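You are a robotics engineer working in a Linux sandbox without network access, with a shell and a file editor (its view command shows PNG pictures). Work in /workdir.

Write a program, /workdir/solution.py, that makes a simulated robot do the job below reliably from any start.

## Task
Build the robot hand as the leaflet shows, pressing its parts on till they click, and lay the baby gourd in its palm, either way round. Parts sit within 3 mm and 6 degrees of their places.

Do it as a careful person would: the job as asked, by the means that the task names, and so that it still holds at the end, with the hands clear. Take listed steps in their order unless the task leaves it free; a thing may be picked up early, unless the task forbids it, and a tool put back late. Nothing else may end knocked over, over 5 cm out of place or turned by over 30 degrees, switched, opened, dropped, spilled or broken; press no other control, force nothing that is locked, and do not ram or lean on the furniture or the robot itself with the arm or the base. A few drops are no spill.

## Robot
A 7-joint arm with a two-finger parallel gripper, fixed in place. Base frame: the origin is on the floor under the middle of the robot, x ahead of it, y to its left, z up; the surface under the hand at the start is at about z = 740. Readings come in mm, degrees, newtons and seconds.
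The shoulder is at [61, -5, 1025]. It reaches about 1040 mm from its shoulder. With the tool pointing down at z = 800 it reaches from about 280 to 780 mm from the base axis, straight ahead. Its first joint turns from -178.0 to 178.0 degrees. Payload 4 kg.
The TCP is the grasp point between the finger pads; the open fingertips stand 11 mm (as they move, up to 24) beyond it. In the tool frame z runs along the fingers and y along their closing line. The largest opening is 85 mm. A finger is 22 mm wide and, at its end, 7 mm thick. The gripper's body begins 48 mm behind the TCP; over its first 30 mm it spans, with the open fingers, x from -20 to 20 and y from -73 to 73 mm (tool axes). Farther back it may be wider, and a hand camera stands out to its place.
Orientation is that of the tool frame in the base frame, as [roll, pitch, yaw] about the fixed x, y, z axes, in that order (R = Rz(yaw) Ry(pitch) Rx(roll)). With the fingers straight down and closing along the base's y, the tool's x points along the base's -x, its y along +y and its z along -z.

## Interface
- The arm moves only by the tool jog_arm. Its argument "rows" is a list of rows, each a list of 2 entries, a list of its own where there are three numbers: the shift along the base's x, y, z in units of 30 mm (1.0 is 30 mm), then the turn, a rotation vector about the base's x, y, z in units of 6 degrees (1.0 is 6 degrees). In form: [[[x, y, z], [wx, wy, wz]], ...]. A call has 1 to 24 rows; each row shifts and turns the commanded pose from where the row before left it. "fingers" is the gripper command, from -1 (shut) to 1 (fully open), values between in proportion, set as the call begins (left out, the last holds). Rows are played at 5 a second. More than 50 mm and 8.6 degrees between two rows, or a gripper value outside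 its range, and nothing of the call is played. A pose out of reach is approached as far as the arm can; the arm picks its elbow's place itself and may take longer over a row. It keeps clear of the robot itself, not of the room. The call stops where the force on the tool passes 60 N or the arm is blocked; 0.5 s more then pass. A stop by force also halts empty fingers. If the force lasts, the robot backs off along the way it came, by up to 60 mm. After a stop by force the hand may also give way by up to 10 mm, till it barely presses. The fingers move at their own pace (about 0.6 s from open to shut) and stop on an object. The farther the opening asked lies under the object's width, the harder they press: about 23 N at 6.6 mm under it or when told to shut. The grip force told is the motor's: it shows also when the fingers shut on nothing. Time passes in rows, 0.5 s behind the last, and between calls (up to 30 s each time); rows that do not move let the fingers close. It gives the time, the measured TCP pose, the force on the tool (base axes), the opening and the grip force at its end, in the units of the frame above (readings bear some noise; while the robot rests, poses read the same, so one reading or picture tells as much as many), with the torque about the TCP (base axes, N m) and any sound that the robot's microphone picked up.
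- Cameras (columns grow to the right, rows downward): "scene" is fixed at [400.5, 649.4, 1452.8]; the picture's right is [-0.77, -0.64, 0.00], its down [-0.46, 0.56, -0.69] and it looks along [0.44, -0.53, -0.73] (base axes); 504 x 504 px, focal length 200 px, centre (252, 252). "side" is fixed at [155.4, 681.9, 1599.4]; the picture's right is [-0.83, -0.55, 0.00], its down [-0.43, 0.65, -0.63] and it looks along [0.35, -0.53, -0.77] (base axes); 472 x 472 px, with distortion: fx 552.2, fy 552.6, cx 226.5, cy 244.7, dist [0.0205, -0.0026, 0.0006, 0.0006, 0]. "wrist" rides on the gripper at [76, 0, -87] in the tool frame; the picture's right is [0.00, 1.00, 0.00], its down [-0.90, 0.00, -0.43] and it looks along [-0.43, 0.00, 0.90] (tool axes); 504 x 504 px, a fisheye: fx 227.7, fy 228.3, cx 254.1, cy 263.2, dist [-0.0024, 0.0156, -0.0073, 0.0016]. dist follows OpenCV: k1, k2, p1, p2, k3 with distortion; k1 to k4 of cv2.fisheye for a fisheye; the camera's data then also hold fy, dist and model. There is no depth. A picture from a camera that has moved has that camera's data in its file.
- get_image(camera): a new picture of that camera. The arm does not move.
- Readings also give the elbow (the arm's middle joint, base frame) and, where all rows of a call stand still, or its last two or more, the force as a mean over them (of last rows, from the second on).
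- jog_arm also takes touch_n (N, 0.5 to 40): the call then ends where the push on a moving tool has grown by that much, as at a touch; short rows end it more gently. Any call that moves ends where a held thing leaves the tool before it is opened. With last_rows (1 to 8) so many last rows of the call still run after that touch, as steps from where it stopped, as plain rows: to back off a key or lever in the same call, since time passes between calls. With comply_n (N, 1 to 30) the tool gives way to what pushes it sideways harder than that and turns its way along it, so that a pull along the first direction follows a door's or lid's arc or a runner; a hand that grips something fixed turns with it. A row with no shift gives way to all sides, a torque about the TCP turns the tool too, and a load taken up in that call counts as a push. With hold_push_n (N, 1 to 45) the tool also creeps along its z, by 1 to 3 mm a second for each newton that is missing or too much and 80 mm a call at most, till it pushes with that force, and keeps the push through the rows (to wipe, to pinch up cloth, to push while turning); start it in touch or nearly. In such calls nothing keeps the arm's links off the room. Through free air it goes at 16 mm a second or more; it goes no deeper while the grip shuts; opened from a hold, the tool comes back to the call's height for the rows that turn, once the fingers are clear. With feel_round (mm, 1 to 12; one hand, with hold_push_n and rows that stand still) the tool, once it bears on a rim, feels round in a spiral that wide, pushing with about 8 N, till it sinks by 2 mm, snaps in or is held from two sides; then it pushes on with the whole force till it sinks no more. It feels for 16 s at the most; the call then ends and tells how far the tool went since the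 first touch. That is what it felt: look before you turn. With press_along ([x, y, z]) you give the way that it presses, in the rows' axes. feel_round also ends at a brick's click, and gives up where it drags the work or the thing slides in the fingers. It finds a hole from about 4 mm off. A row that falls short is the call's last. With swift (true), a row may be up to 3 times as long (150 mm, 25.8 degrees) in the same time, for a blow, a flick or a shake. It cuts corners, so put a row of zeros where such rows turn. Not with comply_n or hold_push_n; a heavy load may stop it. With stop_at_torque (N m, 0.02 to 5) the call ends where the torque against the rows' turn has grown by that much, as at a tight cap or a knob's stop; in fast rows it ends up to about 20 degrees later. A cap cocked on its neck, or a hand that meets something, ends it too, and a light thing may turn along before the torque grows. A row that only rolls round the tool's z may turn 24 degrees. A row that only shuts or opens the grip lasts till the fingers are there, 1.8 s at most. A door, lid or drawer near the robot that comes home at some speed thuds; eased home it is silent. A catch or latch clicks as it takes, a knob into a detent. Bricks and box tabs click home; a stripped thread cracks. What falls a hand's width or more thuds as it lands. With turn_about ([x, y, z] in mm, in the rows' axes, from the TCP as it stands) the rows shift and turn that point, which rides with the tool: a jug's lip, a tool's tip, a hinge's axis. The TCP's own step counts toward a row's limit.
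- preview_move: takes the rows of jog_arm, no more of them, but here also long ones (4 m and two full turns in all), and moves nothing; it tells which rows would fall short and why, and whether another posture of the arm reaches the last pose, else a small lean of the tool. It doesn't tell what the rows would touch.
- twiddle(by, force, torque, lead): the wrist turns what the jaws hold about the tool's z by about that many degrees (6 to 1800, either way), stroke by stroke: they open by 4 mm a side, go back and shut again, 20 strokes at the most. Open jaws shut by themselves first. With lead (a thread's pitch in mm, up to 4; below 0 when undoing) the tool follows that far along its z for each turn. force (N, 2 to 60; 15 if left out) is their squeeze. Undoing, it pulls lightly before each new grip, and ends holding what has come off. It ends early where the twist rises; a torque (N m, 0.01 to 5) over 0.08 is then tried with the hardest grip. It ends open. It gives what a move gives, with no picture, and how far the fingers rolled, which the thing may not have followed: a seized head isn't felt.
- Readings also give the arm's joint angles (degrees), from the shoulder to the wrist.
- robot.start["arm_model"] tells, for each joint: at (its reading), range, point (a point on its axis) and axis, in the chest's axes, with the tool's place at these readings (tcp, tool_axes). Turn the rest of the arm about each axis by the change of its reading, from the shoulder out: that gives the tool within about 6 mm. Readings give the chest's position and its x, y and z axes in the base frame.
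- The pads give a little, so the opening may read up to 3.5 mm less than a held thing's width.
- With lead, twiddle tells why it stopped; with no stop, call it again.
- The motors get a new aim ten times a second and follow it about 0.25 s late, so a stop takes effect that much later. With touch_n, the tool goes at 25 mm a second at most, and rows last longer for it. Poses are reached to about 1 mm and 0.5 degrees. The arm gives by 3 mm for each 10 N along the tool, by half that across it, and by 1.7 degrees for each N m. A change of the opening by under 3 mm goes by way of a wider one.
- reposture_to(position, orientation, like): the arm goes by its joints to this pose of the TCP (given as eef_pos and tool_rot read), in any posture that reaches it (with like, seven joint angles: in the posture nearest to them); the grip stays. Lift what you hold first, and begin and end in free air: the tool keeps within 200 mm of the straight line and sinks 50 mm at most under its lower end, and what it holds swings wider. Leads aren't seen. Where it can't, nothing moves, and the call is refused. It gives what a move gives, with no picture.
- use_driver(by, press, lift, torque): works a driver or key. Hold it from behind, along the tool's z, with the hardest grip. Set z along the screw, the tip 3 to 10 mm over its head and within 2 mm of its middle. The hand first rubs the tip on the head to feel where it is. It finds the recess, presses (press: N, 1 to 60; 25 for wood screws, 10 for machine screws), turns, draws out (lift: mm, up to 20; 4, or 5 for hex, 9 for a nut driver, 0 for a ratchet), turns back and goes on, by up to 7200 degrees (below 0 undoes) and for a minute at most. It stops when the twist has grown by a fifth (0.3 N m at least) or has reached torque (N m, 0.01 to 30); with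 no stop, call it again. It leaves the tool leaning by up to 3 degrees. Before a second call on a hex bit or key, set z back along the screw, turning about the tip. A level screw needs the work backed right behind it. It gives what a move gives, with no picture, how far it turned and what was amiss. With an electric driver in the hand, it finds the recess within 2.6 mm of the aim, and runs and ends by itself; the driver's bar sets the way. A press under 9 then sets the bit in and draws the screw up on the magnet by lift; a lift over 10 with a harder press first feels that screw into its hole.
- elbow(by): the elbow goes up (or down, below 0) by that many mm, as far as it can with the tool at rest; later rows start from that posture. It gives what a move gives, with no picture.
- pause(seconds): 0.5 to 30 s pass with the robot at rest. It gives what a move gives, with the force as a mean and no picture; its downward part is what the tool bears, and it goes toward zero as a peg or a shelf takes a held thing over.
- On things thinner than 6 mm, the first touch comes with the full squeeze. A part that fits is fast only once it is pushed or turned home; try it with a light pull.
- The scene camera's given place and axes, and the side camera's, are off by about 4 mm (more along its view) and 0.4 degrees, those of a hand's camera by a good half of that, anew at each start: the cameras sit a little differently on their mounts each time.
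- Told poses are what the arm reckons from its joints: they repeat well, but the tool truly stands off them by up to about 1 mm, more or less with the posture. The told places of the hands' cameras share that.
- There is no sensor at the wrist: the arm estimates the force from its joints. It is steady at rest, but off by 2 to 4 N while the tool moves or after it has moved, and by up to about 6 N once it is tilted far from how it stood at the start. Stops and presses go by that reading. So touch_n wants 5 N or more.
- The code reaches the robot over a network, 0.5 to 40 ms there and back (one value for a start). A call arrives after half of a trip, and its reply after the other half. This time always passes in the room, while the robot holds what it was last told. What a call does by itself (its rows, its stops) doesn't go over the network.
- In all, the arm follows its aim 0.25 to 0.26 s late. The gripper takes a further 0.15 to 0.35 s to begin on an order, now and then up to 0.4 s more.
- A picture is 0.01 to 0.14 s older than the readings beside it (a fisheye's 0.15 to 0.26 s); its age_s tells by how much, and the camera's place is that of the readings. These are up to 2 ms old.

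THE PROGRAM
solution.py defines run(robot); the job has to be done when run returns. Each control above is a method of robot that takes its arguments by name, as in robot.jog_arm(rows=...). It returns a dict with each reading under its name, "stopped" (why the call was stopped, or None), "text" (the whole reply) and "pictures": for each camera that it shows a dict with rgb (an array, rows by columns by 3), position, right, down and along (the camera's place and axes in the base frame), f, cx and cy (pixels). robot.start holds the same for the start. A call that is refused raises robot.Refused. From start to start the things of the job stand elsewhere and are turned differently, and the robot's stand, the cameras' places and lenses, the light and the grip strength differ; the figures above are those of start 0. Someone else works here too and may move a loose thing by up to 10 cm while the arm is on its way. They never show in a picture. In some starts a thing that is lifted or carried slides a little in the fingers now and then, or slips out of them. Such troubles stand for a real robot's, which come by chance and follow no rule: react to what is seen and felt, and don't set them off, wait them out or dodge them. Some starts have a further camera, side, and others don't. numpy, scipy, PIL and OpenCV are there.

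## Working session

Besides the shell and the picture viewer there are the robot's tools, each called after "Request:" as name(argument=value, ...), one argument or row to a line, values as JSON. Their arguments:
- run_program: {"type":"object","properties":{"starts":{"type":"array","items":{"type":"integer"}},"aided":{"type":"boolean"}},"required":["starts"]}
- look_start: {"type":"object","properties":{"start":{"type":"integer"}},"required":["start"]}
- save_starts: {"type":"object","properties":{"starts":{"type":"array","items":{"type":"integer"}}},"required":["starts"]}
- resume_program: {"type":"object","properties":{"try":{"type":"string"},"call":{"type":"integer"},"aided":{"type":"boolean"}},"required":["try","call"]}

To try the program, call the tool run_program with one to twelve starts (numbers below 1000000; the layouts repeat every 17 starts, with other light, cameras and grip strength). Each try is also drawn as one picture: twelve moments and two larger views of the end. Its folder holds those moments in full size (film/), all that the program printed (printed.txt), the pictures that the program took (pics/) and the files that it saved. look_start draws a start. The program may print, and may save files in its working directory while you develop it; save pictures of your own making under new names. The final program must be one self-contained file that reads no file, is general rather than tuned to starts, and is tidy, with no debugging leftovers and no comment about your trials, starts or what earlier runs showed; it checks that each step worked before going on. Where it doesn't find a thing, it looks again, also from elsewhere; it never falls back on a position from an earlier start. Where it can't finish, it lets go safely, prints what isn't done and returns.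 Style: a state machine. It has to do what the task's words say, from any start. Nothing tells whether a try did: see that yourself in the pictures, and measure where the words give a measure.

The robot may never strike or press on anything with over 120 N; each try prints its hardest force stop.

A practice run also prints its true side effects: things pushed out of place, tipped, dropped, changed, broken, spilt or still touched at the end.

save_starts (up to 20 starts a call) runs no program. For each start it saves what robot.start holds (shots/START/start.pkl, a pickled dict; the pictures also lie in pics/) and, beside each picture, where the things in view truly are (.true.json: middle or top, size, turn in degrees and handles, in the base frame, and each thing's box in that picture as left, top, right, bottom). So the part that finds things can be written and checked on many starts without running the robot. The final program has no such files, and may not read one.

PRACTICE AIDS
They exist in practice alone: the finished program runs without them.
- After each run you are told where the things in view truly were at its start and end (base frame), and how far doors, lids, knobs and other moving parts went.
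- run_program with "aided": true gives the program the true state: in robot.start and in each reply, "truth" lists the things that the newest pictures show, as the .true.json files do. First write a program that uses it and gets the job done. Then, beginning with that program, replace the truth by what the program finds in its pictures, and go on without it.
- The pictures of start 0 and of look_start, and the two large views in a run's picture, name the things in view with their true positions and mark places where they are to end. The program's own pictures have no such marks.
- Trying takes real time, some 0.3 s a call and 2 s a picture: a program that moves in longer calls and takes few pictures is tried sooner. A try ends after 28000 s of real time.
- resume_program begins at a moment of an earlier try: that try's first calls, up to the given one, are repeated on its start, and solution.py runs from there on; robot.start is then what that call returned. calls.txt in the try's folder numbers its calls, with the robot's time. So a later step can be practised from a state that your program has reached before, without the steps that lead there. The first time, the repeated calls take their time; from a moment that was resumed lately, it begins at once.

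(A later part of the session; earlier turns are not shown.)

```bash
cd /workdir && cat src/10_geometry.py src/20_shape.py src/25_kit.py
```

```text
import copy
import itertools
import re
from collections import Counter, namedtuple
from functools import lru_cache

import cv2
import numpy as np
from scipy import ndimage
from scipy.spatial import ConvexHull
from scipy.spatial.transform import Rotation

TABLE_Z = 740.0
PLANK_Z = TABLE_Z + 9.0
UP = np.array([0.0, 0.0, 1.0])


# ---------------------------------------------------------------------------
# Poses (4 x 4 matrices; mm and degrees)
# ---------------------------------------------------------------------------

def unit(v):
    v = np.asarray(v, float)
    return v / (np.linalg.norm(v, axis=-1, keepdims=True) + 1e-12)


def wrap(angle):
    return (angle + 180.0) % 360.0 - 180.0


def shift(*xyz):
    pose = np.eye(4)
    pose[:3, 3] = np.hstack(xyz)
    return pose


def turn(*rotvec):
    pose = np.eye(4)
    pose[:3, :3] = cv2.Rodrigues(np.radians(np.hstack(rotvec).astype(float)))[0]
    return pose


def yawed(angle):
    return turn(0, 0, angle)


def frame(y_axis, z_axis, origin=(0, 0, 0)):
    """The pose with this y axis, and its z axis as near to the given one as can be."""
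    y = unit(y_axis)
    x = unit(np.cross(y, z_axis))
    pose = shift(origin)
    pose[:3, :3] = np.column_stack([x, y, np.cross(x, y)])
    return pose


def inverse(pose):
    result = np.eye(4)
    result[:3, :3] = pose[:3, :3].T
    result[:3, 3] = -pose[:3, 3] @ pose[:3, :3]
    return result


def apply(pose, points):
    return np.asarray(points, float) @ pose[:3, :3].T + pose[:3, 3]


def turn_between(a, b):
    """The rotation vector, in base axes, that takes pose a to pose b."""
    return Rotation.from_matrix(b[:3, :3] @ a[:3, :3].T).as_rotvec(degrees=True)


def nudged(pose, step, pivot):
    """The pose turned by step[3:] about a point, then shifted by step[:3]."""
    return shift(pivot + step[:3]) @ turn(step[3:]) @ shift(-pivot) @ pose


def gap(a, b):
    """Distance and angle between two poses."""
    return np.linalg.norm(a[:3, 3] - b[:3, 3]), np.linalg.norm(turn_between(a, b))


def angle_between(a, b):
    return np.degrees(np.arccos(np.clip(unit(a) @ unit(b), -1, 1)))


def bearing(v):
    return np.degrees(np.arctan2(v[1], v[0]))


def spread_out(places, distance, count):
    """The first so many of the places that keep a distance from each other."""
    chosen = []
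    while len(places) and len(chosen) < count:
        chosen.append(places[0])
        places = places[np.linalg.norm(places - places[0], axis=1) > distance]
    return chosen


def tilt_of(pose):
    return angle_between(pose[:3, 2], UP)


# ---------------------------------------------------------------------------
# Shapes: unions of convex solids, with flat marks on them
# ---------------------------------------------------------------------------

def rectangle(half_x, half_y, z, x=0.0, y=0.0):
    return [(x + i * half_x, y + j * half_y, z) for i, j in ((-1, -1), (1, -1), (1, 1), (-1, 1))]


def box(half_x, half_y, low, high, x=0.0, y=0.0):
    return rectangle(half_x, half_y, low, x, y) + rectangle(half_x, half_y, high, x, y)


def prism(half_x, profile):
    return [(x, y, z) for x in (-half_x, half_x) for y, z in profile]


def ring(count):
    angles = (np.arange(count) + 0.5) * 2 * np.pi / count
    return np.column_stack([np.cos(angles), np.sin(angles)])


def along_edge(a, b, spacing):
    count = max(1, round(np.linalg.norm(b - a) / spacing))
    return a + np.outer((np.arange(count) + 0.5) / count, b - a), np.linalg.norm(b - a) / count


def over_face(corners, normal, spacing):
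    """Evenly spread points of a flat convex polygon, and the area that each stands for."""
    centre = corners.mean(0)
    u = unit(np.cross(normal, np.eye(3)[np.argmin(abs(normal))]))
    axes = np.array([u, np.cross(normal, u)])
    flat = (corners - centre) @ axes.T
    outline = ConvexHull(flat)
    ticks = [along_edge(np.array([low]), np.array([high]), spacing)[0][:, 0]
             for low, high in zip(flat.min(0), flat.max(0))]
    cells = np.array(list(itertools.product(*ticks)))
    cells = cells[(cells @ outline.equations[:, :2].T + outline.equations[:, 2] < 0).all(1)]
    points = centre + cells @ axes if len(cells) else centre[None]
    return points, outline.volume / len(points)


class Solid:
    """A convex body. A round one shows only its outline, a sharp one all its edges."""

    def __init__(self, corners, colour=None, round_=False):
        self.corners = np.array(corners, float)
        self.colour, self.round = colour, round_
        planes = ConvexHull(self.corners).equations
        self.planes = planes[np.unique(planes.round(4) + 0.0, axis=0, return_index=True)[1]]
        self.on_plane = abs(self.heights(self.corners)) < 1e-5

    def heights(self, points):
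        return points @ self.planes[:, :3].T + self.planes[:, 3]

    def outside(self, points):
        """About how far outside the points are; below 0 within."""
        return self.heights(points).max(-1)

    def faces(self):
        return [(self.corners[on], plane[:3]) for on, plane in zip(self.on_plane.T, self.planes)]

    def edges(self):
        shared = self.on_plane.T.astype(int) @ self.on_plane
        for i, j in zip(*np.nonzero(np.triu(shared == 2, 1))):
            a, b = self.corners[self.on_plane[:, i] & self.on_plane[:, j]]
            yield a, b, self.planes[i, :3], self.planes[j, :3]

    def hides(self, points, eye):
        start = self.heights(points) + 0.05
        rate = self.heights(eye) - start + 1e-9
        crossing = -start / rate
        enter = np.where(rate < 0, crossing, 0).max(1)
        leave = np.where(rate > 0, crossing, 1).min(1)
        return enter < leave


class Shape:
    """What a thing looks like: points on its edges and on its faces, in its own frame.

    A mark is (corners in order, outward normal, colour). The hollow is a solid that is cut out
    of the others, and fuzz is how far the real outline may stray from theirs.
    """

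    def __init__(self, solids, marks=(), spacing=3.0, hollow=None, fuzz=0.8):
        self.solids, self.hollow, self.fuzz = solids, hollow, fuzz
        self.corners = np.vstack([s.corners for s in solids])
        self.centre = (self.corners.min(0) + self.corners.max(0)) / 2
        self.half_size = np.ptp(self.corners, axis=0) / 2
        self.top = self.corners[self.corners[:, 2] == self.corners[:, 2].max()].mean(0)
        self.radius = np.linalg.norm(self.corners - self.centre, axis=1).max()
        marks = [(np.array(c, float), unit(n), colour) for c, n, colour in marks]
        self._sample_edges(marks, spacing)
        self._sample_faces(marks, spacing)

    def _exposed(self, points, own, margin):
        keep = np.ones(len(points), bool)
        for solid in self.solids:
            if solid is not own:
                keep &= solid.outside(points) > margin
        return points[keep]

    def _is_seam(self, point, normals, own):
        """Whether a face runs on, flush or nearly, into that of another solid."""
        return any((solid.planes[abs(solid.heights(point)) < 0.01, :3] @ normals.T > 0.9).any()
                   for solid in self.solids if solid is not own and solid.outside(point) < 0.01)

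    def _sample_edges(self, marks, spacing):
        edges = [(*edge, not s.round, s) for s in self.solids for edge in s.edges()]
        edges += [(a, b, normal, normal, True, None) for corners, normal, _ in marks
                  for a, b in zip(corners, np.roll(corners, 1, 0))]
        rows = []
        for a, b, left, right, sharp, solid in edges:
            points, length = along_edge(a, b, spacing)
            if solid and self._is_seam((a + b) / 2, np.array([left, right]), solid):
                continue
            rows += [np.hstack([p, unit(b - a) * length, left, right, sharp])
                     for p in self._exposed(points, solid, -0.05)]
        rows = np.array(rows)
        self.edge_points, self.edge_spans = rows[:, 0:3], rows[:, 3:6]
        self.edge_left, self.edge_right = rows[:, 6:9], rows[:, 9:12]
        self.edge_sharp = rows[:, 12] > 0

    def _sample_faces(self, marks, spacing):
        rows, colours = [], []
        for solid in self.solids:
            for corners, normal in solid.faces():
                points, area = over_face(corners, normal, spacing)
                points = self._exposed(points, solid, 0.01)
                rows += [np.hstack([p, normal * area]) for p in points]
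                colours += [solid.colour] * len(points)
        rows = np.array(rows)
        self.skin, self.skin_areas = rows[:, :3], rows[:, 3:]
        self.skin_colours = np.array(colours, object)
        for corners, normal, colour in marks:
            patch = Solid(np.vstack([corners - normal, corners + normal]))
            self.skin_colours[patch.outside(self.skin) < 0] = colour

    def outside(self, points):
        distances = np.min([solid.outside(points) for solid in self.solids], 0)
        return np.maximum(distances, -self.hollow.outside(points)) if self.hollow else distances

    def distance(self, points, limit):
        """About how near the nearest of the points comes, up to a limit."""
        near = points[(abs(points - self.centre) < self.half_size + limit).all(1)]
        return self.outside(near).min(initial=limit) if len(near) else limit

    def visible_edges(self, eye):
        sight = eye - self.edge_points
        left = (sight * self.edge_left).sum(1) > 0
        right = (sight * self.edge_right).sum(1) > 0
        seen = np.flatnonzero(np.where(self.edge_sharp, left | right, left ^ right))
        for solid in self.solids if len(self.solids) > 1 else ():
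            seen = seen[~solid.hides(self.edge_points[seen], eye)]
        return seen


# ---------------------------------------------------------------------------
# The kit. A part's frame has its origin in the middle of its underside and, once
# the part is mounted, the axes of the stand: x across the palm, y toward the fingers.
# ---------------------------------------------------------------------------

HALF_DEPTH, FOOT_HEIGHT, PEG_HEIGHT = 11.6, 8.0, 6.6
PLATE_TOP, PALM_TOP = 15.5, 52.0
PALM_MIDDLE = (0.0, 22.0)
FINGER_PEGS, THUMB_PEG = [(-44.0, 70.0), (0.0, 70.0), (44.0, 70.0)], (-22.0, -26.0)


def face_mark(half_x, side, low, high, colour):
    """A patch on a front or back face; low and high are its (distance from the middle, height)."""
    corners = [(x * half_x, side * y, z) for x, (y, z) in ((-1, low), (1, low), (1, high), (-1, high))]
    return corners, (0, side * (high[1] - low[1]), low[0] - high[0]), colour


THUMB_STRIPES = [face_mark(11.5, side, (12.1, 1), (12.1, 7), "orange") for side in (-1, 1)]


def link_shape(half_x, height, lean, colour, hub_colour, marks=()):
    knee, top = rectangle(half_x, HALF_DEPTH, FOOT_HEIGHT), rectangle(half_x, HALF_DEPTH, height, y=lean)
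    solids = [Solid(box(half_x, HALF_DEPTH, 0, FOOT_HEIGHT), colour), Solid(knee + top, colour),
              Solid(box(half_x - 5.9, 4, height, height + PEG_HEIGHT, y=lean), "metal")]
    hubs = [([(side * (half_x + 0.5), lean / 2 + y, 15.3 + z) for y, z in 7.1 * ring(12)], (side, 0, 0), hub_colour)
            for side in (-1, 1)]
    socket = (rectangle(half_x - 5.1, 4.8, -0.1), -UP, "black")
    return Shape(solids, [*hubs, socket, *marks])


def upper_link_shape(half_x, way, hub_colour, marks=()):
    sensor = face_mark(0.65 * half_x, way, (12.4, 9), (16.1, 20), "pale")
    return link_shape(half_x, 23, 5 * way, "grey", hub_colour, [sensor, *marks])


def tip_shape(half_x, way, marks=()):
    sections = [(0, 1.0, 11.85, 0, 0.45), (8, 1.0, 11.85, 0, 0.45), (19, 0.98, 11.4, 2.9, 0.55),
                (26, 0.82, 9.95, 5.9, 0.65), (30, 0.61, 7.6, 6.6, 0.75), (32, 0.28, 3.4, 5.0, 0.75)]
    circle = ring(16) / abs(ring(16)).max()
    corners = [(x * width * half_x, y * half_y + way * lean, z) for z, width, half_y, lean, power in sections
               for x, y in np.sign(circle) * abs(circle) ** power]
    sensor = face_mark(0.64 * half_x, way, (13.4, 9), (15.2, 21), "pale")
    return Shape([Solid(corners, "black", round_=True)], [sensor, *marks])


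def board_shape():
    chips = [(rectangle(4, 4, 3.0, 25 * i, 9 * j), UP, "black") for i in (-1, 1) for j in (-1, 1)]
    return Shape([Solid(box(35.4, 17.3, 0, 2.4), "green"), Solid(box(9, 9, 2.4, 17.2), "metal")], chips)


def cover_shape():
    return Shape([Solid(box(35.4, 17.4, 0, 4), "metal"), Solid(box(41.9, 22.8, 4, 7.7), "metal"),
                  Solid(box(22.6, 4.7, 7.7, 16.6), "metal")], spacing=4.0)


def pad_shape():
    return Shape([Solid(prism(37.9, [(0, 0), (side * 21.9, 0), (side * 21.9, 22.2), (0, 13.5)]), "pale")
                  for side in (-1, 1)], spacing=4.0)


def gourd_shape():
    """The origin is its centre of mass, and the stem is at +x."""
    sections = [(-69, 8), (-65, 16.6), (-56, 24.3), (-40, 26.2), (-15, 25.7), (10, 24.3),
                (35, 22), (58, 22.6), (70, 18.9), (78, 9.5), (82, 4)]
    return Shape([Solid([(x, *(radius * p)) for x, radius in sections[first:last] for p in ring(12)], "green", True)
                  for first, last in ((0, 7), (6, 11))], spacing=6.0, fuzz=1.8)


def stand_shape():
    outline = [(-63.8, -18), (-50, -40.7), (36, -40.7), (63.8, 2), (63.8, 80), (59, 84.8), (-59, 84.8), (-63.8, 80)]
    solids = [Solid(box(79.7, 89.5, 0, PLATE_TOP), "grey"),
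              Solid([(x, y, z) for x, y in outline for z in (PLATE_TOP, PALM_TOP + 0.4)], "grey"),
              Solid(box(29.2, 3.25, PLATE_TOP, 64.3, y=-80.75), "metal"),
              Solid(box(8.5, 4, PALM_TOP + 0.4, PALM_TOP + PEG_HEIGHT, *THUMB_PEG), "metal")]
    solids += [Solid(box(6, 4, PALM_TOP + 0.4, PALM_TOP + PEG_HEIGHT, *peg), "metal") for peg in FINGER_PEGS]
    solids += [Solid([(x, y, 39.3 + z) for x, z in radius * ring(16) for y in ends], "metal", round_=True)
               for radius, ends in ((17.1, (-40.7, -64.7)), (22.7, (-64.7, -77.5)))]
    screws = [(-54, 33.5, 52.8), (-54, -8.4, 52.8), (54, 33.5, 52.8), (28, -28.5, 52.8),
              (-65, -76, 17.2), (65, -76, 17.2)]
    marks = [([(x + u, y + v, z) for u, v in 2.6 * ring(6)], UP, "metal") for x, y, z in screws]
    marks += [(rectangle(36, 18, PALM_TOP + 0.4, *PALM_MIDDLE), UP, "black")]
    return Shape(solids, marks, spacing=6.0, hollow=Solid(box(36, 18, 30, 100, *PALM_MIDDLE)))


def leaflet_shape():
    """The leaflet on its prop. The origin is the middle of its lower edge; it leans back along x."""
    return Shape([Solid([(x, y, z) for y in (-210, 210) for x, z in ((0, 0), (152, 264), (188, 0))], "paper")],
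                 spacing=14.0)


# Two opposite faces: the line across them, their distance, a point between them, how far
# past that point the fingertips may go (best first), and how much this grip is disliked.
Grip = namedtuple("Grip", "axis width point depths cost")


class Kind:
    """A sort of part. It is mounted in a grip of no cost, from its entry height above its seat.

    Its rests are the ways in which it can lie on the table, the right way up first.
    """

    def __init__(self, name, shape, grips=(), entry=0.0, reversible=False, clicks=True, rests=(np.eye(4),)):
        self.name, self.shape, self.grips, self.entry = name, shape, grips, entry
        self.reversible, self.clicks, self.rests = reversible, clicks, rests


def digit_kind(name, shape, width, lean):
    """A part of a finger or the thumb, whose top stands off its foot by lean along y."""
    slant, depths = 2.8 * lean, (8, 5, 2, 0)
    grips = [Grip((1, 0, 0), width, (0, 0.4 * lean, 13), depths, 0),
             Grip(turn(-slant, 0, 0)[:3, 1], 24 + abs(lean) / 4, (0, 0.55 * lean, 16), depths, 0.5),
             Grip((0, 0, 1), 32, (0, 0.7 * lean, 16), depths, 4)]
    rests = [np.eye(4), turn(0, 90, 0), turn(0, -90, 0), turn(slant + 90, 0, 0), turn(slant - 90, 0, 0)]
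    return Kind(name, shape, grips, entry=11, reversible=lean == 0, rests=rests)


BOARD = Kind("driver board", board_shape(), entry=25, reversible=True,
             grips=[Grip((1, 0, 0), 18, (0, 0, 11), (6, 3, 0), 0), Grip((0, 1, 0), 18, (0, 0, 11), (6, 3, 0), 0.5)])
COVER = Kind("palm cover", cover_shape(), entry=7, reversible=True,
             grips=[Grip((0, 1, 0), 12, (0, 0, 13), (3, 0, -3, -6), 0), Grip((0, 1, 0), 46, (0, 0, 6), (3, 0), 2)])
PAD = Kind("palm pad", pad_shape(), entry=13, reversible=True, clicks=False,
           grips=[Grip((0, 1, 0), 44, (0, 0, 12), (7, 4, 1, -2), 0), Grip((1, 0, 0), 76, (0, 0, 8), (5, 2, -1), 3)])
FINGER = [
    digit_kind("finger motor", link_shape(11.6, 24, 0, "black", "metal"), 24, 0),
    digit_kind("finger lower link", link_shape(11.6, 25, 4, "metal", "black"), 24, 4),
    digit_kind("finger upper link", upper_link_shape(11.6, -1, "metal"), 24, -5),
    digit_kind("finger tip", tip_shape(11.9, -1), 24, -4.3),
]
THUMB = [
    digit_kind("thumb motor", link_shape(14.7, 24, 0, "black", "orange", THUMB_STRIPES), 30, 0),
    digit_kind("thumb lower link", link_shape(14.7, 25, -4, "orange", "black"), 30, -4),
    digit_kind("thumb upper link", upper_link_shape(14.7, 1, "orange", THUMB_STRIPES), 30, 5),
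    digit_kind("thumb tip", tip_shape(15.0, 1, THUMB_STRIPES), 30, 4.3),
]
GOURD = Kind("baby gourd", gourd_shape(), entry=70, clicks=False, rests=[turn(0, 2, 0)],
             grips=[Grip(turn(roll, 0, 0)[:3, 1], 49 - x / 8, (x, 0, 0), (5,), 0)
                    for roll in (-25, 0, 25) for x in (-22, 0, 22)])
KINDS = [BOARD, COVER, PAD, *FINGER, *THUMB, GOURD]
STAND, LEAFLET = Kind("stand", stand_shape()), Kind("leaflet", leaflet_shape())
PLANK_TOP = Shape([Solid(box(155, 105, -0.1, 0), "pale")], spacing=12.0)


# A seat is a pose in the stand's frame. Parts that stand on one another have the same pile.
Step = namedtuple("Step", "kind seat pile")


def leaflet_steps():
    steps = [Step(kind, shift(PALM_MIDDLE, z), PALM_MIDDLE) for kind, z in ((BOARD, 30.5), (COVER, 48), (PAD, 56))]
    for finger, thumb, outward, z in zip(FINGER, THUMB, (0, 0, 4, -1), (52, 76, 101, 124)):
        steps += [Step(thumb, shift(THUMB_PEG, z) @ shift(0, -outward, 0), THUMB_PEG)]
        steps += [Step(finger, shift(peg, z) @ shift(0, outward, 0), peg) for peg in FINGER_PEGS]
    return steps + [Step(GOURD, shift(PALM_MIDDLE, 95.5), PALM_MIDDLE)]


STEPS = leaflet_steps()


class Thing:
    """Something at a pose. Merits tell how well each kind explained the pictures of it."""

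    def __init__(self, kind, pose, merits=None, step=None):
        self.kind, self.pose, self.merits, self.step = kind, pose, merits or {}, step
        self.inspected = False
        self.certain = False    # no other kind or pose explained the pictures nearly as well

    @property
    def centre(self):
        return apply(self.pose, self.kind.shape.centre)

    @property
    def upright(self):
        return tilt_of(self.pose) < (8 if self.kind is GOURD else 3.5)

    @property
    def corners(self):
        return apply(self.pose, self.kind.shape.corners)
```

```bash
cd /workdir && cat src/30_gripper.py src/40_view.py src/50_edges.py src/55_room.py
```

```text
# ---------------------------------------------------------------------------
# The gripper, in the tool frame
# ---------------------------------------------------------------------------

FULL_OPENING = 85.0
CAMERA_MOUNT = frame([-0.9027, 0, -0.4302], [-0.4302, 0, 0.9027], [75.7, 0, -86.5])


def barrel(radius, low, high):
    return [(*(radius * p), z) for p in ring(12) for z in (low, high)]


PALM_SOLID = Solid(rectangle(22, 30, -62) + barrel(40, -80, -145))
WRIST_SOLIDS = [
    Solid(barrel(49, -140, -360)),
    Solid(box(20, 17, -76, -130, x=82) + box(10, 17, -115, -145, x=40)),
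    Solid(box(24, 50, -132, -205, x=58)),
    Solid(box(14, 20, -100, -150, x=-48)),
]


def tip_reach(opening):
    """How far beyond the TCP the fingertips stand; they swing on links."""
    return np.sqrt(57.15 ** 2 - (opening / 2 - 6.5) ** 2) - 33.4


@lru_cache(maxsize=None)
def finger_solids(opening):
    h, t = opening / 2, tip_reach(opening)
    profiles = [
        (11.0, [(h, t), (h + 7, t), (h + 8, t - 38), (h, t - 38)]),
        (14.0, [(h + 3, t - 34), (h + 14, t - 34), (h + 31, t - 47), (h + 31, t - 58), (h, t - 50)]),
        (19.5, [(h + 1, t - 40), (h + 13, t - 44), (22, -80), (4, -70)]),
        (14.0, [(h + 19, t - 50), (h + 31, t - 52), (72, -84), (66, -95), (46, -90)]),
    ]
    return [Solid(prism(half_x, [(side * y, z) for y, z in profile]))
            for half_x, profile in profiles for side in (-1, 1)]


def outer_points(solids, spacing):
    return np.vstack([points for solid in solids for points in (
        solid.corners, *(along_edge(a, b, spacing)[0] for a, b, _, _ in solid.edges()),
        *(over_face(corners, normal, spacing)[0] for corners, normal in solid.faces()))])


BODY_POINTS = outer_points([PALM_SOLID, *WRIST_SOLIDS], 22.0)


@lru_cache(maxsize=None)
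def gripper_points(opening):
    solids = finger_solids(opening)
    return np.vstack([outer_points(solids[:2], 6.0), outer_points(solids[2:], 12.0), BODY_POINTS])


# ---------------------------------------------------------------------------
# Pictures
# ---------------------------------------------------------------------------

def lookup(image, pixels):
    """Bilinear samples of an image at an array of (column, row) places."""
    grid = np.ascontiguousarray(pixels, np.float32).reshape(len(pixels), -1, 2)
    values = cv2.remap(image, grid, None, cv2.INTER_LINEAR)
    return values.reshape(pixels.shape[:-1] + image.shape[2:])


def ramp(value, start, end):
    return np.clip((value - start) / (end - start), 0, 1)


def log_colours(tones):
    """Brightness, red over green and green over blue, as logarithms."""
    red, green, blue = np.moveaxis(np.log(tones + 8), -1, 0)
    return np.stack([green, red - green, green - blue], -1)


TABLE_HUE = np.array([0.35, 0.76])
TABLE, WOOD, BLACK, GREY, LIGHT, ORANGE, GREEN = range(7)


def colour_classes(colours):
    """Shares of the seven classes above, from log colours relative to the table's."""
    greyness = np.maximum(colours[..., 2] / -0.6, 0)
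    redness = colours[..., 1] + 0.25 * greyness
    shade = colours[..., 0] - 0.5 * greyness
    orange, green = ramp(redness, 0.08, 0.18), ramp(redness, -0.08, -0.18)
    plain = 1 - orange - green
    dark, black = plain * ramp(shade, -0.55, -0.8), plain * ramp(shade, -1.0, -1.3)
    light = (plain - dark) * ramp(greyness, 0.68, 0.85)
    wood = (plain - dark - light) * ramp(greyness, 0.2, 0.36)
    return np.stack([plain - dark - light - wood, wood, black, dark - black, light, orange, green], -1)


class View:
    """One picture with its camera. A wrist picture also knows the tool's pose and opening."""

    def __init__(self, picture, tool=None, opening=None, mount=CAMERA_MOUNT):
        self.rgb = np.asarray(picture["rgb"])
        self.focal = np.array([picture["f"], picture.get("fy", picture["f"])])
        self.middle = np.array([picture["cx"], picture["cy"]]) - 0.5
        self.fisheye = picture.get("model") == "fisheye"
        self.dist = np.array(picture.get("dist", np.zeros(4)), float)
        self.tool, self.opening = tool, opening
        if tool is None:
            self.pose = frame(picture["down"], picture["along"], picture["position"])
        else:
            self.pose = tool @ mount
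        self.tones = cv2.GaussianBlur(self.rgb.astype(np.float32), None, 0.7)
        self.usable = self._usable_pixels()
        self.table_colour = self._table_colour()

    @property
    def eye(self):
        return self.pose[:3, 3]

    def remount(self, mount):
        self.pose = self.tool @ mount

    def project(self, points):
        local = (points - self.eye) @ self.pose[:3, :3]
        across = np.hypot(local[..., 0], local[..., 1]) + 1e-9
        k = self.dist
        if self.fisheye:
            r = np.arctan2(across, local[..., 2])
            s = np.minimum(r * r, 2.0)
            r = r * (1 + s * (k[0] + s * (k[1] + s * (k[2] + s * k[3]))))
        else:
            r = across / np.maximum(local[..., 2], 1.0)
            s = np.minimum(r * r, 2.0)
            r = r * (1 + s * (k[0] + s * k[1]))
        return local[..., :2] * (r / across)[..., None] * self.focal + self.middle

    def shows(self, points):
        return lookup(self.usable, self.project(points)) > 254

    def classes(self, points):
        """The colour classes seen at the points; all zero where the picture doesn't show them."""
        pixels = self.project(points)
        colours = log_colours(lookup(self.tones, pixels)) - self.table_colour
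        return colour_classes(colours) * (lookup(self.usable, pixels) > 254)[..., None]

    def _table_colour(self):
        colours = log_colours(self.tones[::4, ::4][self.usable[::4, ::4] > 0])
        table = colours[(abs(colours[:, 1:] - TABLE_HUE) < (0.1, 0.16)).all(1)]
        return np.median(table, 0) if len(table) > 50 else np.float32([np.median(colours[:, 0]), *TABLE_HUE])

    def _usable_pixels(self):
        mask = np.full(self.rgb.shape[:2], 255, np.uint8)
        if self.fisheye:
            rows, columns = np.indices(mask.shape)
            mask[np.hypot(columns - self.middle[0], rows - self.middle[1]) > 1.09 * self.focal[0]] = 0
        if self.tool is not None:
            for solid in finger_solids(round(self.opening)) + [PALM_SOLID]:
                rim = np.vstack([np.linspace(a, b, 5) for a, b, _, _ in solid.edges()])
                pixels = self.project(apply(self.tool, rim)).round().astype(np.int32)
                cv2.fillConvexPoly(mask, cv2.convexHull(pixels), 0)
        return cv2.erode(mask, np.ones((9, 9), np.uint8), borderValue=0)


# ---------------------------------------------------------------------------
# Fitting a shape to the edges in pictures
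# ---------------------------------------------------------------------------

ALL_STEPS = np.eye(6)
FLAT_STEPS = ALL_STEPS[:, [0, 1, 5]]


def hidden_by(things, points, eye):
    hidden = np.zeros(len(points), bool)
    for thing in things:
        to_thing, back = thing.centre - eye, inverse(thing.pose)
        near = np.linalg.norm(np.cross(unit(points - eye), to_thing), axis=1) < thing.kind.shape.radius
        for solid in thing.kind.shape.solids if near.any() else ():
            hidden[near] |= solid.hides(apply(back, points[near]), apply(back, eye))
    return hidden


def clarity_of(slope, tone):
    """How surely a step of colour over two pixels is an edge, from 0 to 1."""
    return slope ** 2 / (slope ** 2 + (5.0 + 0.09 * tone) ** 2)


class EdgeMatch:
    """For each visible edge point of a shape, the nearest clear edge in one view."""

    def __init__(self, view, shape, pose, reach, blockers=()):
        seen = shape.visible_edges(apply(inverse(pose), view.eye))
        points = apply(pose, shape.edge_points[seen])
        spans = shape.edge_spans[seen] @ pose[:3, :3].T
        pixels = view.project(points[:, None] + np.vstack([np.zeros(3), np.eye(3)]))
        rates, pixels = pixels[:, 1:] - pixels[:, :1], pixels[:, 0]
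        along = np.einsum("ni,nij->nj", spans, rates)
        across = unit(along[:, ::-1] * (1, -1))
        shown = (lookup(view.usable, pixels) > 254) & ~hidden_by(blockers, points, view.eye)

        self.points, self.fuzz = points, shape.fuzz
        self.lengths = np.linalg.norm(along, axis=1) * shown
        self.pulls = np.einsum("nij,nj->ni", rates, across)
        self.reach = max(1.0, reach * view.focal[0] / np.linalg.norm(points.mean(0) - view.eye))
        self.offsets, self.clarity = self._search(view, pixels, along, across)
        self.found = pixels + across * self.offsets[:, None]

    def _search(self, view, pixels, along, across):
        half = int(1.5 * self.reach) + 3
        line = pixels[:, None] + np.arange(-half, half + 1)[:, None] * across[:, None]
        tones = sum(lookup(view.tones, line + along[:, None] * s) for s in (-0.33, 0, 0.33)) / 3
        slope = np.linalg.norm(tones[:, 2:] - tones[:, :-2], axis=2)
        before, here, after = slope[:, :-2], slope[:, 1:-1], slope[:, 2:]
        bend = np.maximum(2 * here - before - after, 1e-3)
        offsets = np.arange(2 - half, half - 1) + np.clip((after - before) / (2 * bend), -0.5, 0.5)
        clarity = clarity_of(here, tones[:, 2:-2].mean(2)) * (here >= before) * (here >= after)
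        merit = clarity * (clarity / (1 - clarity)) ** 0.15 * np.exp(-0.5 * (offsets / self.reach) ** 2)
        best = np.arange(len(pixels)), merit.argmax(1)
        return offsets[best], clarity[best]

    def weights(self):
        return self.lengths * self.clarity ** 2 / (1 + (self.offsets / (0.5 * self.reach)) ** 2)

    def jacobian(self, pivot):
        """Change of the offsets for a shift and a turn of the shape about the pivot."""
        return np.hstack([self.pulls, np.radians(np.cross(self.points - pivot, self.pulls))])

    def support(self):
        """The length of edge, in pixels, that the picture bears out."""
        return (self.lengths * self.clarity * np.exp(-0.5 * (self.offsets / self.fuzz) ** 2)).sum()


def fit_edges(views, shape, pose, reaches=(3, 2, 1.2, 0.8, 0.6), freedom=ALL_STEPS, blockers=()):
    """Moves a shape onto the pictures' edges. The columns of freedom are the steps allowed."""
    for reach in reaches:
        pivot = apply(pose, shape.centre)
        matches = [EdgeMatch(view, shape, pose, reach, blockers) for view in views]
        rows = np.vstack([m.jacobian(pivot) for m in matches]) @ freedom
        weighted = rows.T * np.hstack([m.weights() for m in matches])
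        damping = freedom.T @ np.diag([1, 1, 1, 0.1, 0.1, 0.1]) @ freedom
        step = np.linalg.solve(weighted @ rows + damping, weighted @ np.hstack([m.offsets for m in matches]))
        pose = nudged(pose, freedom @ step, pivot)
    return pose


def edge_support(views, shape, pose, blockers=()):
    """The length of the shape's edges that the views bear out and its whole length, in mm a view."""
    matches = [EdgeMatch(view, shape, pose, shape.fuzz, blockers) for view in views]
    scales = [np.linalg.norm(pose[:3, 3] - view.eye) / view.focal[0] for view in views]
    return np.mean([(m.support() * scale, m.lengths.sum() * scale) for m, scale in zip(matches, scales)], 0)


def edge_share(views, shape, pose, blockers=()):
    borne, whole = edge_support(views, shape, pose, blockers)
    return borne / (whole + 1)


def is_in_place(views, thing, blockers, least_share=0.45):
    """Whether the views show a thing at its believed pose, to within the job's tolerance."""
    shape = thing.kind.shape
    pose = fit_edges(views, shape, thing.pose, shape.fuzz * np.array([2.5, 2, 1.3, 1]), FLAT_STEPS, blockers)
    return edge_share(views, shape, pose, blockers) > least_share and np.less(gap(pose, thing.pose), (2.8, 5)).all()


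def fit_held(view, shape, pose):
    """A held part's pose; it differs from the given one only if the part has clearly slid or swung."""
    hinge, pivot = view.tool[:3, 1], apply(pose, shape.centre)
    freedom = np.zeros((6, 2))
    freedom[:3, 0], freedom[3:, 1] = unit(hinge * hinge[2] - UP), hinge

    def change(fit):
        return np.linalg.norm(apply(fit, shape.centre) - pivot), gap(fit, pose)[1]

    def credit(fit):
        borne, whole = edge_support([view], shape, fit)
        return borne / np.sqrt(whole + 1) / (1 + 0.06 * np.sqrt(sum(change(fit))))

    starts = itertools.product(range(-3, 19, 3), range(-30, 31, 10))
    best = max((fit_edges([view], shape, nudged(pose, freedom @ start, pivot), (1.5, 1, 0.7), freedom)
                for start in starts), key=credit)
    return best if np.greater(change(best), (3.3 * shape.fuzz, 7)).any() else pose


def is_back_to_front(view, shape, pose):
    """Whether a view bears out a leaning part better when that is turned about its top."""
    pose = fit_edges([view], shape, pose, (1.5, 1, 0.8), FLAT_STEPS)
    turned = pose @ shift(shape.top) @ yawed(180) @ shift(-shape.top)
    return (edge_support([view], shape, turned) - edge_support([view], shape, pose)) @ (1, -0.3) > 3


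# ---------------------------------------------------------------------------
# What is known of the table and the things on it
# ---------------------------------------------------------------------------

class Grid:
    """A level square of points round a centre."""

    def __init__(self, centre, half, cell):
        self.cell, self.size = cell, 2 * int(half / cell) + 1
        self.corner = np.asarray(centre[:2], float) - cell * (self.size // 2)

    def points(self, z):
        columns, rows = np.meshgrid(np.arange(self.size), np.arange(self.size))
        return np.dstack([self.place(np.dstack([columns, rows])), np.full(rows.shape, z)])

    def place(self, cells):
        return self.corner + self.cell * np.asarray(cells)

    def cells(self, points):
        return np.rint((points[..., :2] - self.corner) / self.cell).astype(np.int32)

    def disc(self, diameter):
        return cv2.getStructuringElement(cv2.MORPH_ELLIPSE, (2 * int(diameter / self.cell / 2) + 1,) * 2)

    def footprint(self, points, margin=0.0):
        mask = np.zeros((self.size, self.size), np.uint8)
        cv2.fillConvexPoly(mask, cv2.convexHull(self.cells(points)), 1)
        return cv2.dilate(mask, self.disc(2 * margin)) > 0

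    def regions(self, mask, width):
        """The places of each connected part of a mask that is so wide or wider, largest first."""
        labels, count = ndimage.label(cv2.morphologyEx(mask.astype(np.uint8), cv2.MORPH_OPEN, self.disc(width)))
        found = [self.place(np.argwhere(labels == label)[:, ::-1]) for label in range(1, count + 1)]
        return sorted(found, key=len, reverse=True)


class Outline:
    """A convex area of the table."""

    def __init__(self, places):
        hull = ConvexHull(places)
        self.corners, self.lines = places[hull.vertices], hull.equations

    def outside(self, points):
        return (points[..., :2] @ self.lines[:, :2].T + self.lines[:, 2]).max(-1)


def blended_classes(views, points):
    """The colour classes at the points over all views, the nearer ones counting more."""
    total = sum(view.classes(points) * (300 / np.linalg.norm(points - view.eye, axis=-1, keepdims=True)) ** 2
                for view in views)
    return total / (total.sum(-1, keepdims=True) + 1e-6)


class Room:
    def __init__(self):
        self.table, self.planks = None, []
        self.stand, self.leaflet = None, None
        self.loose, self.mounted = [], []

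    @property
    def things(self):
        return [thing for thing in (self.stand, self.leaflet) if thing] + self.mounted + self.loose

    def place_stand(self, pose):
        """Sets the stand's pose; what is mounted on it goes along."""
        motion = pose @ inverse(self.stand.pose) if self.stand else np.eye(4)
        self.stand = Thing(STAND, pose)
        for thing in self.mounted:
            thing.pose = motion @ thing.pose

    def is_by_stand(self, place):
        return Outline(self.stand.corners[:, :2]).outside(place) < 40

    def ground(self, points):
        heights = np.full(points.shape[:-1], TABLE_Z)
        for plank in self.planks:
            heights[plank.outside(points) < 0] = PLANK_Z
        return heights

    def is_even(self, points):
        return np.ptp(self.ground(points)) == 0

    def lowered(self, shape, pose):
        """The pose moved up or down till the shape touches the table or a plank."""
        points = apply(pose, shape.edge_points)
        return shift(0, 0, (self.ground(points) - points[:, 2]).max()) @ pose

    def height_over_ground(self, points):
        low = points[points[:, 2] < points[:, 2].min() + PLANK_Z - TABLE_Z]
        return min([low[:, 2].min() - TABLE_Z]
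                   + [np.maximum(low[:, 2] - PLANK_Z, plank.outside(low)).min() for plank in self.planks])

    def clearance(self, points, besides=None, limit=25.0):
        """How near the points come to the things, up to a limit."""
        low, high = points.min(0), points.max(0)
        for thing in self.things:
            shape, centre = thing.kind.shape, thing.centre
            if thing is not besides and np.linalg.norm(centre - np.clip(centre, low, high)) < shape.radius + limit:
                limit = shape.distance(apply(inverse(thing.pose), points), limit)
        return limit

    def downhill(self, place, distance):
        """The way off a plank, if the place is within the distance of its edge."""
        for plank in self.planks:
            heights = plank.lines[:, :2] @ place[:2] + plank.lines[:, 2]
            if abs(heights.max()) < distance:
                return np.append(plank.lines[heights.argmax(), :2], 0)
        return None
```

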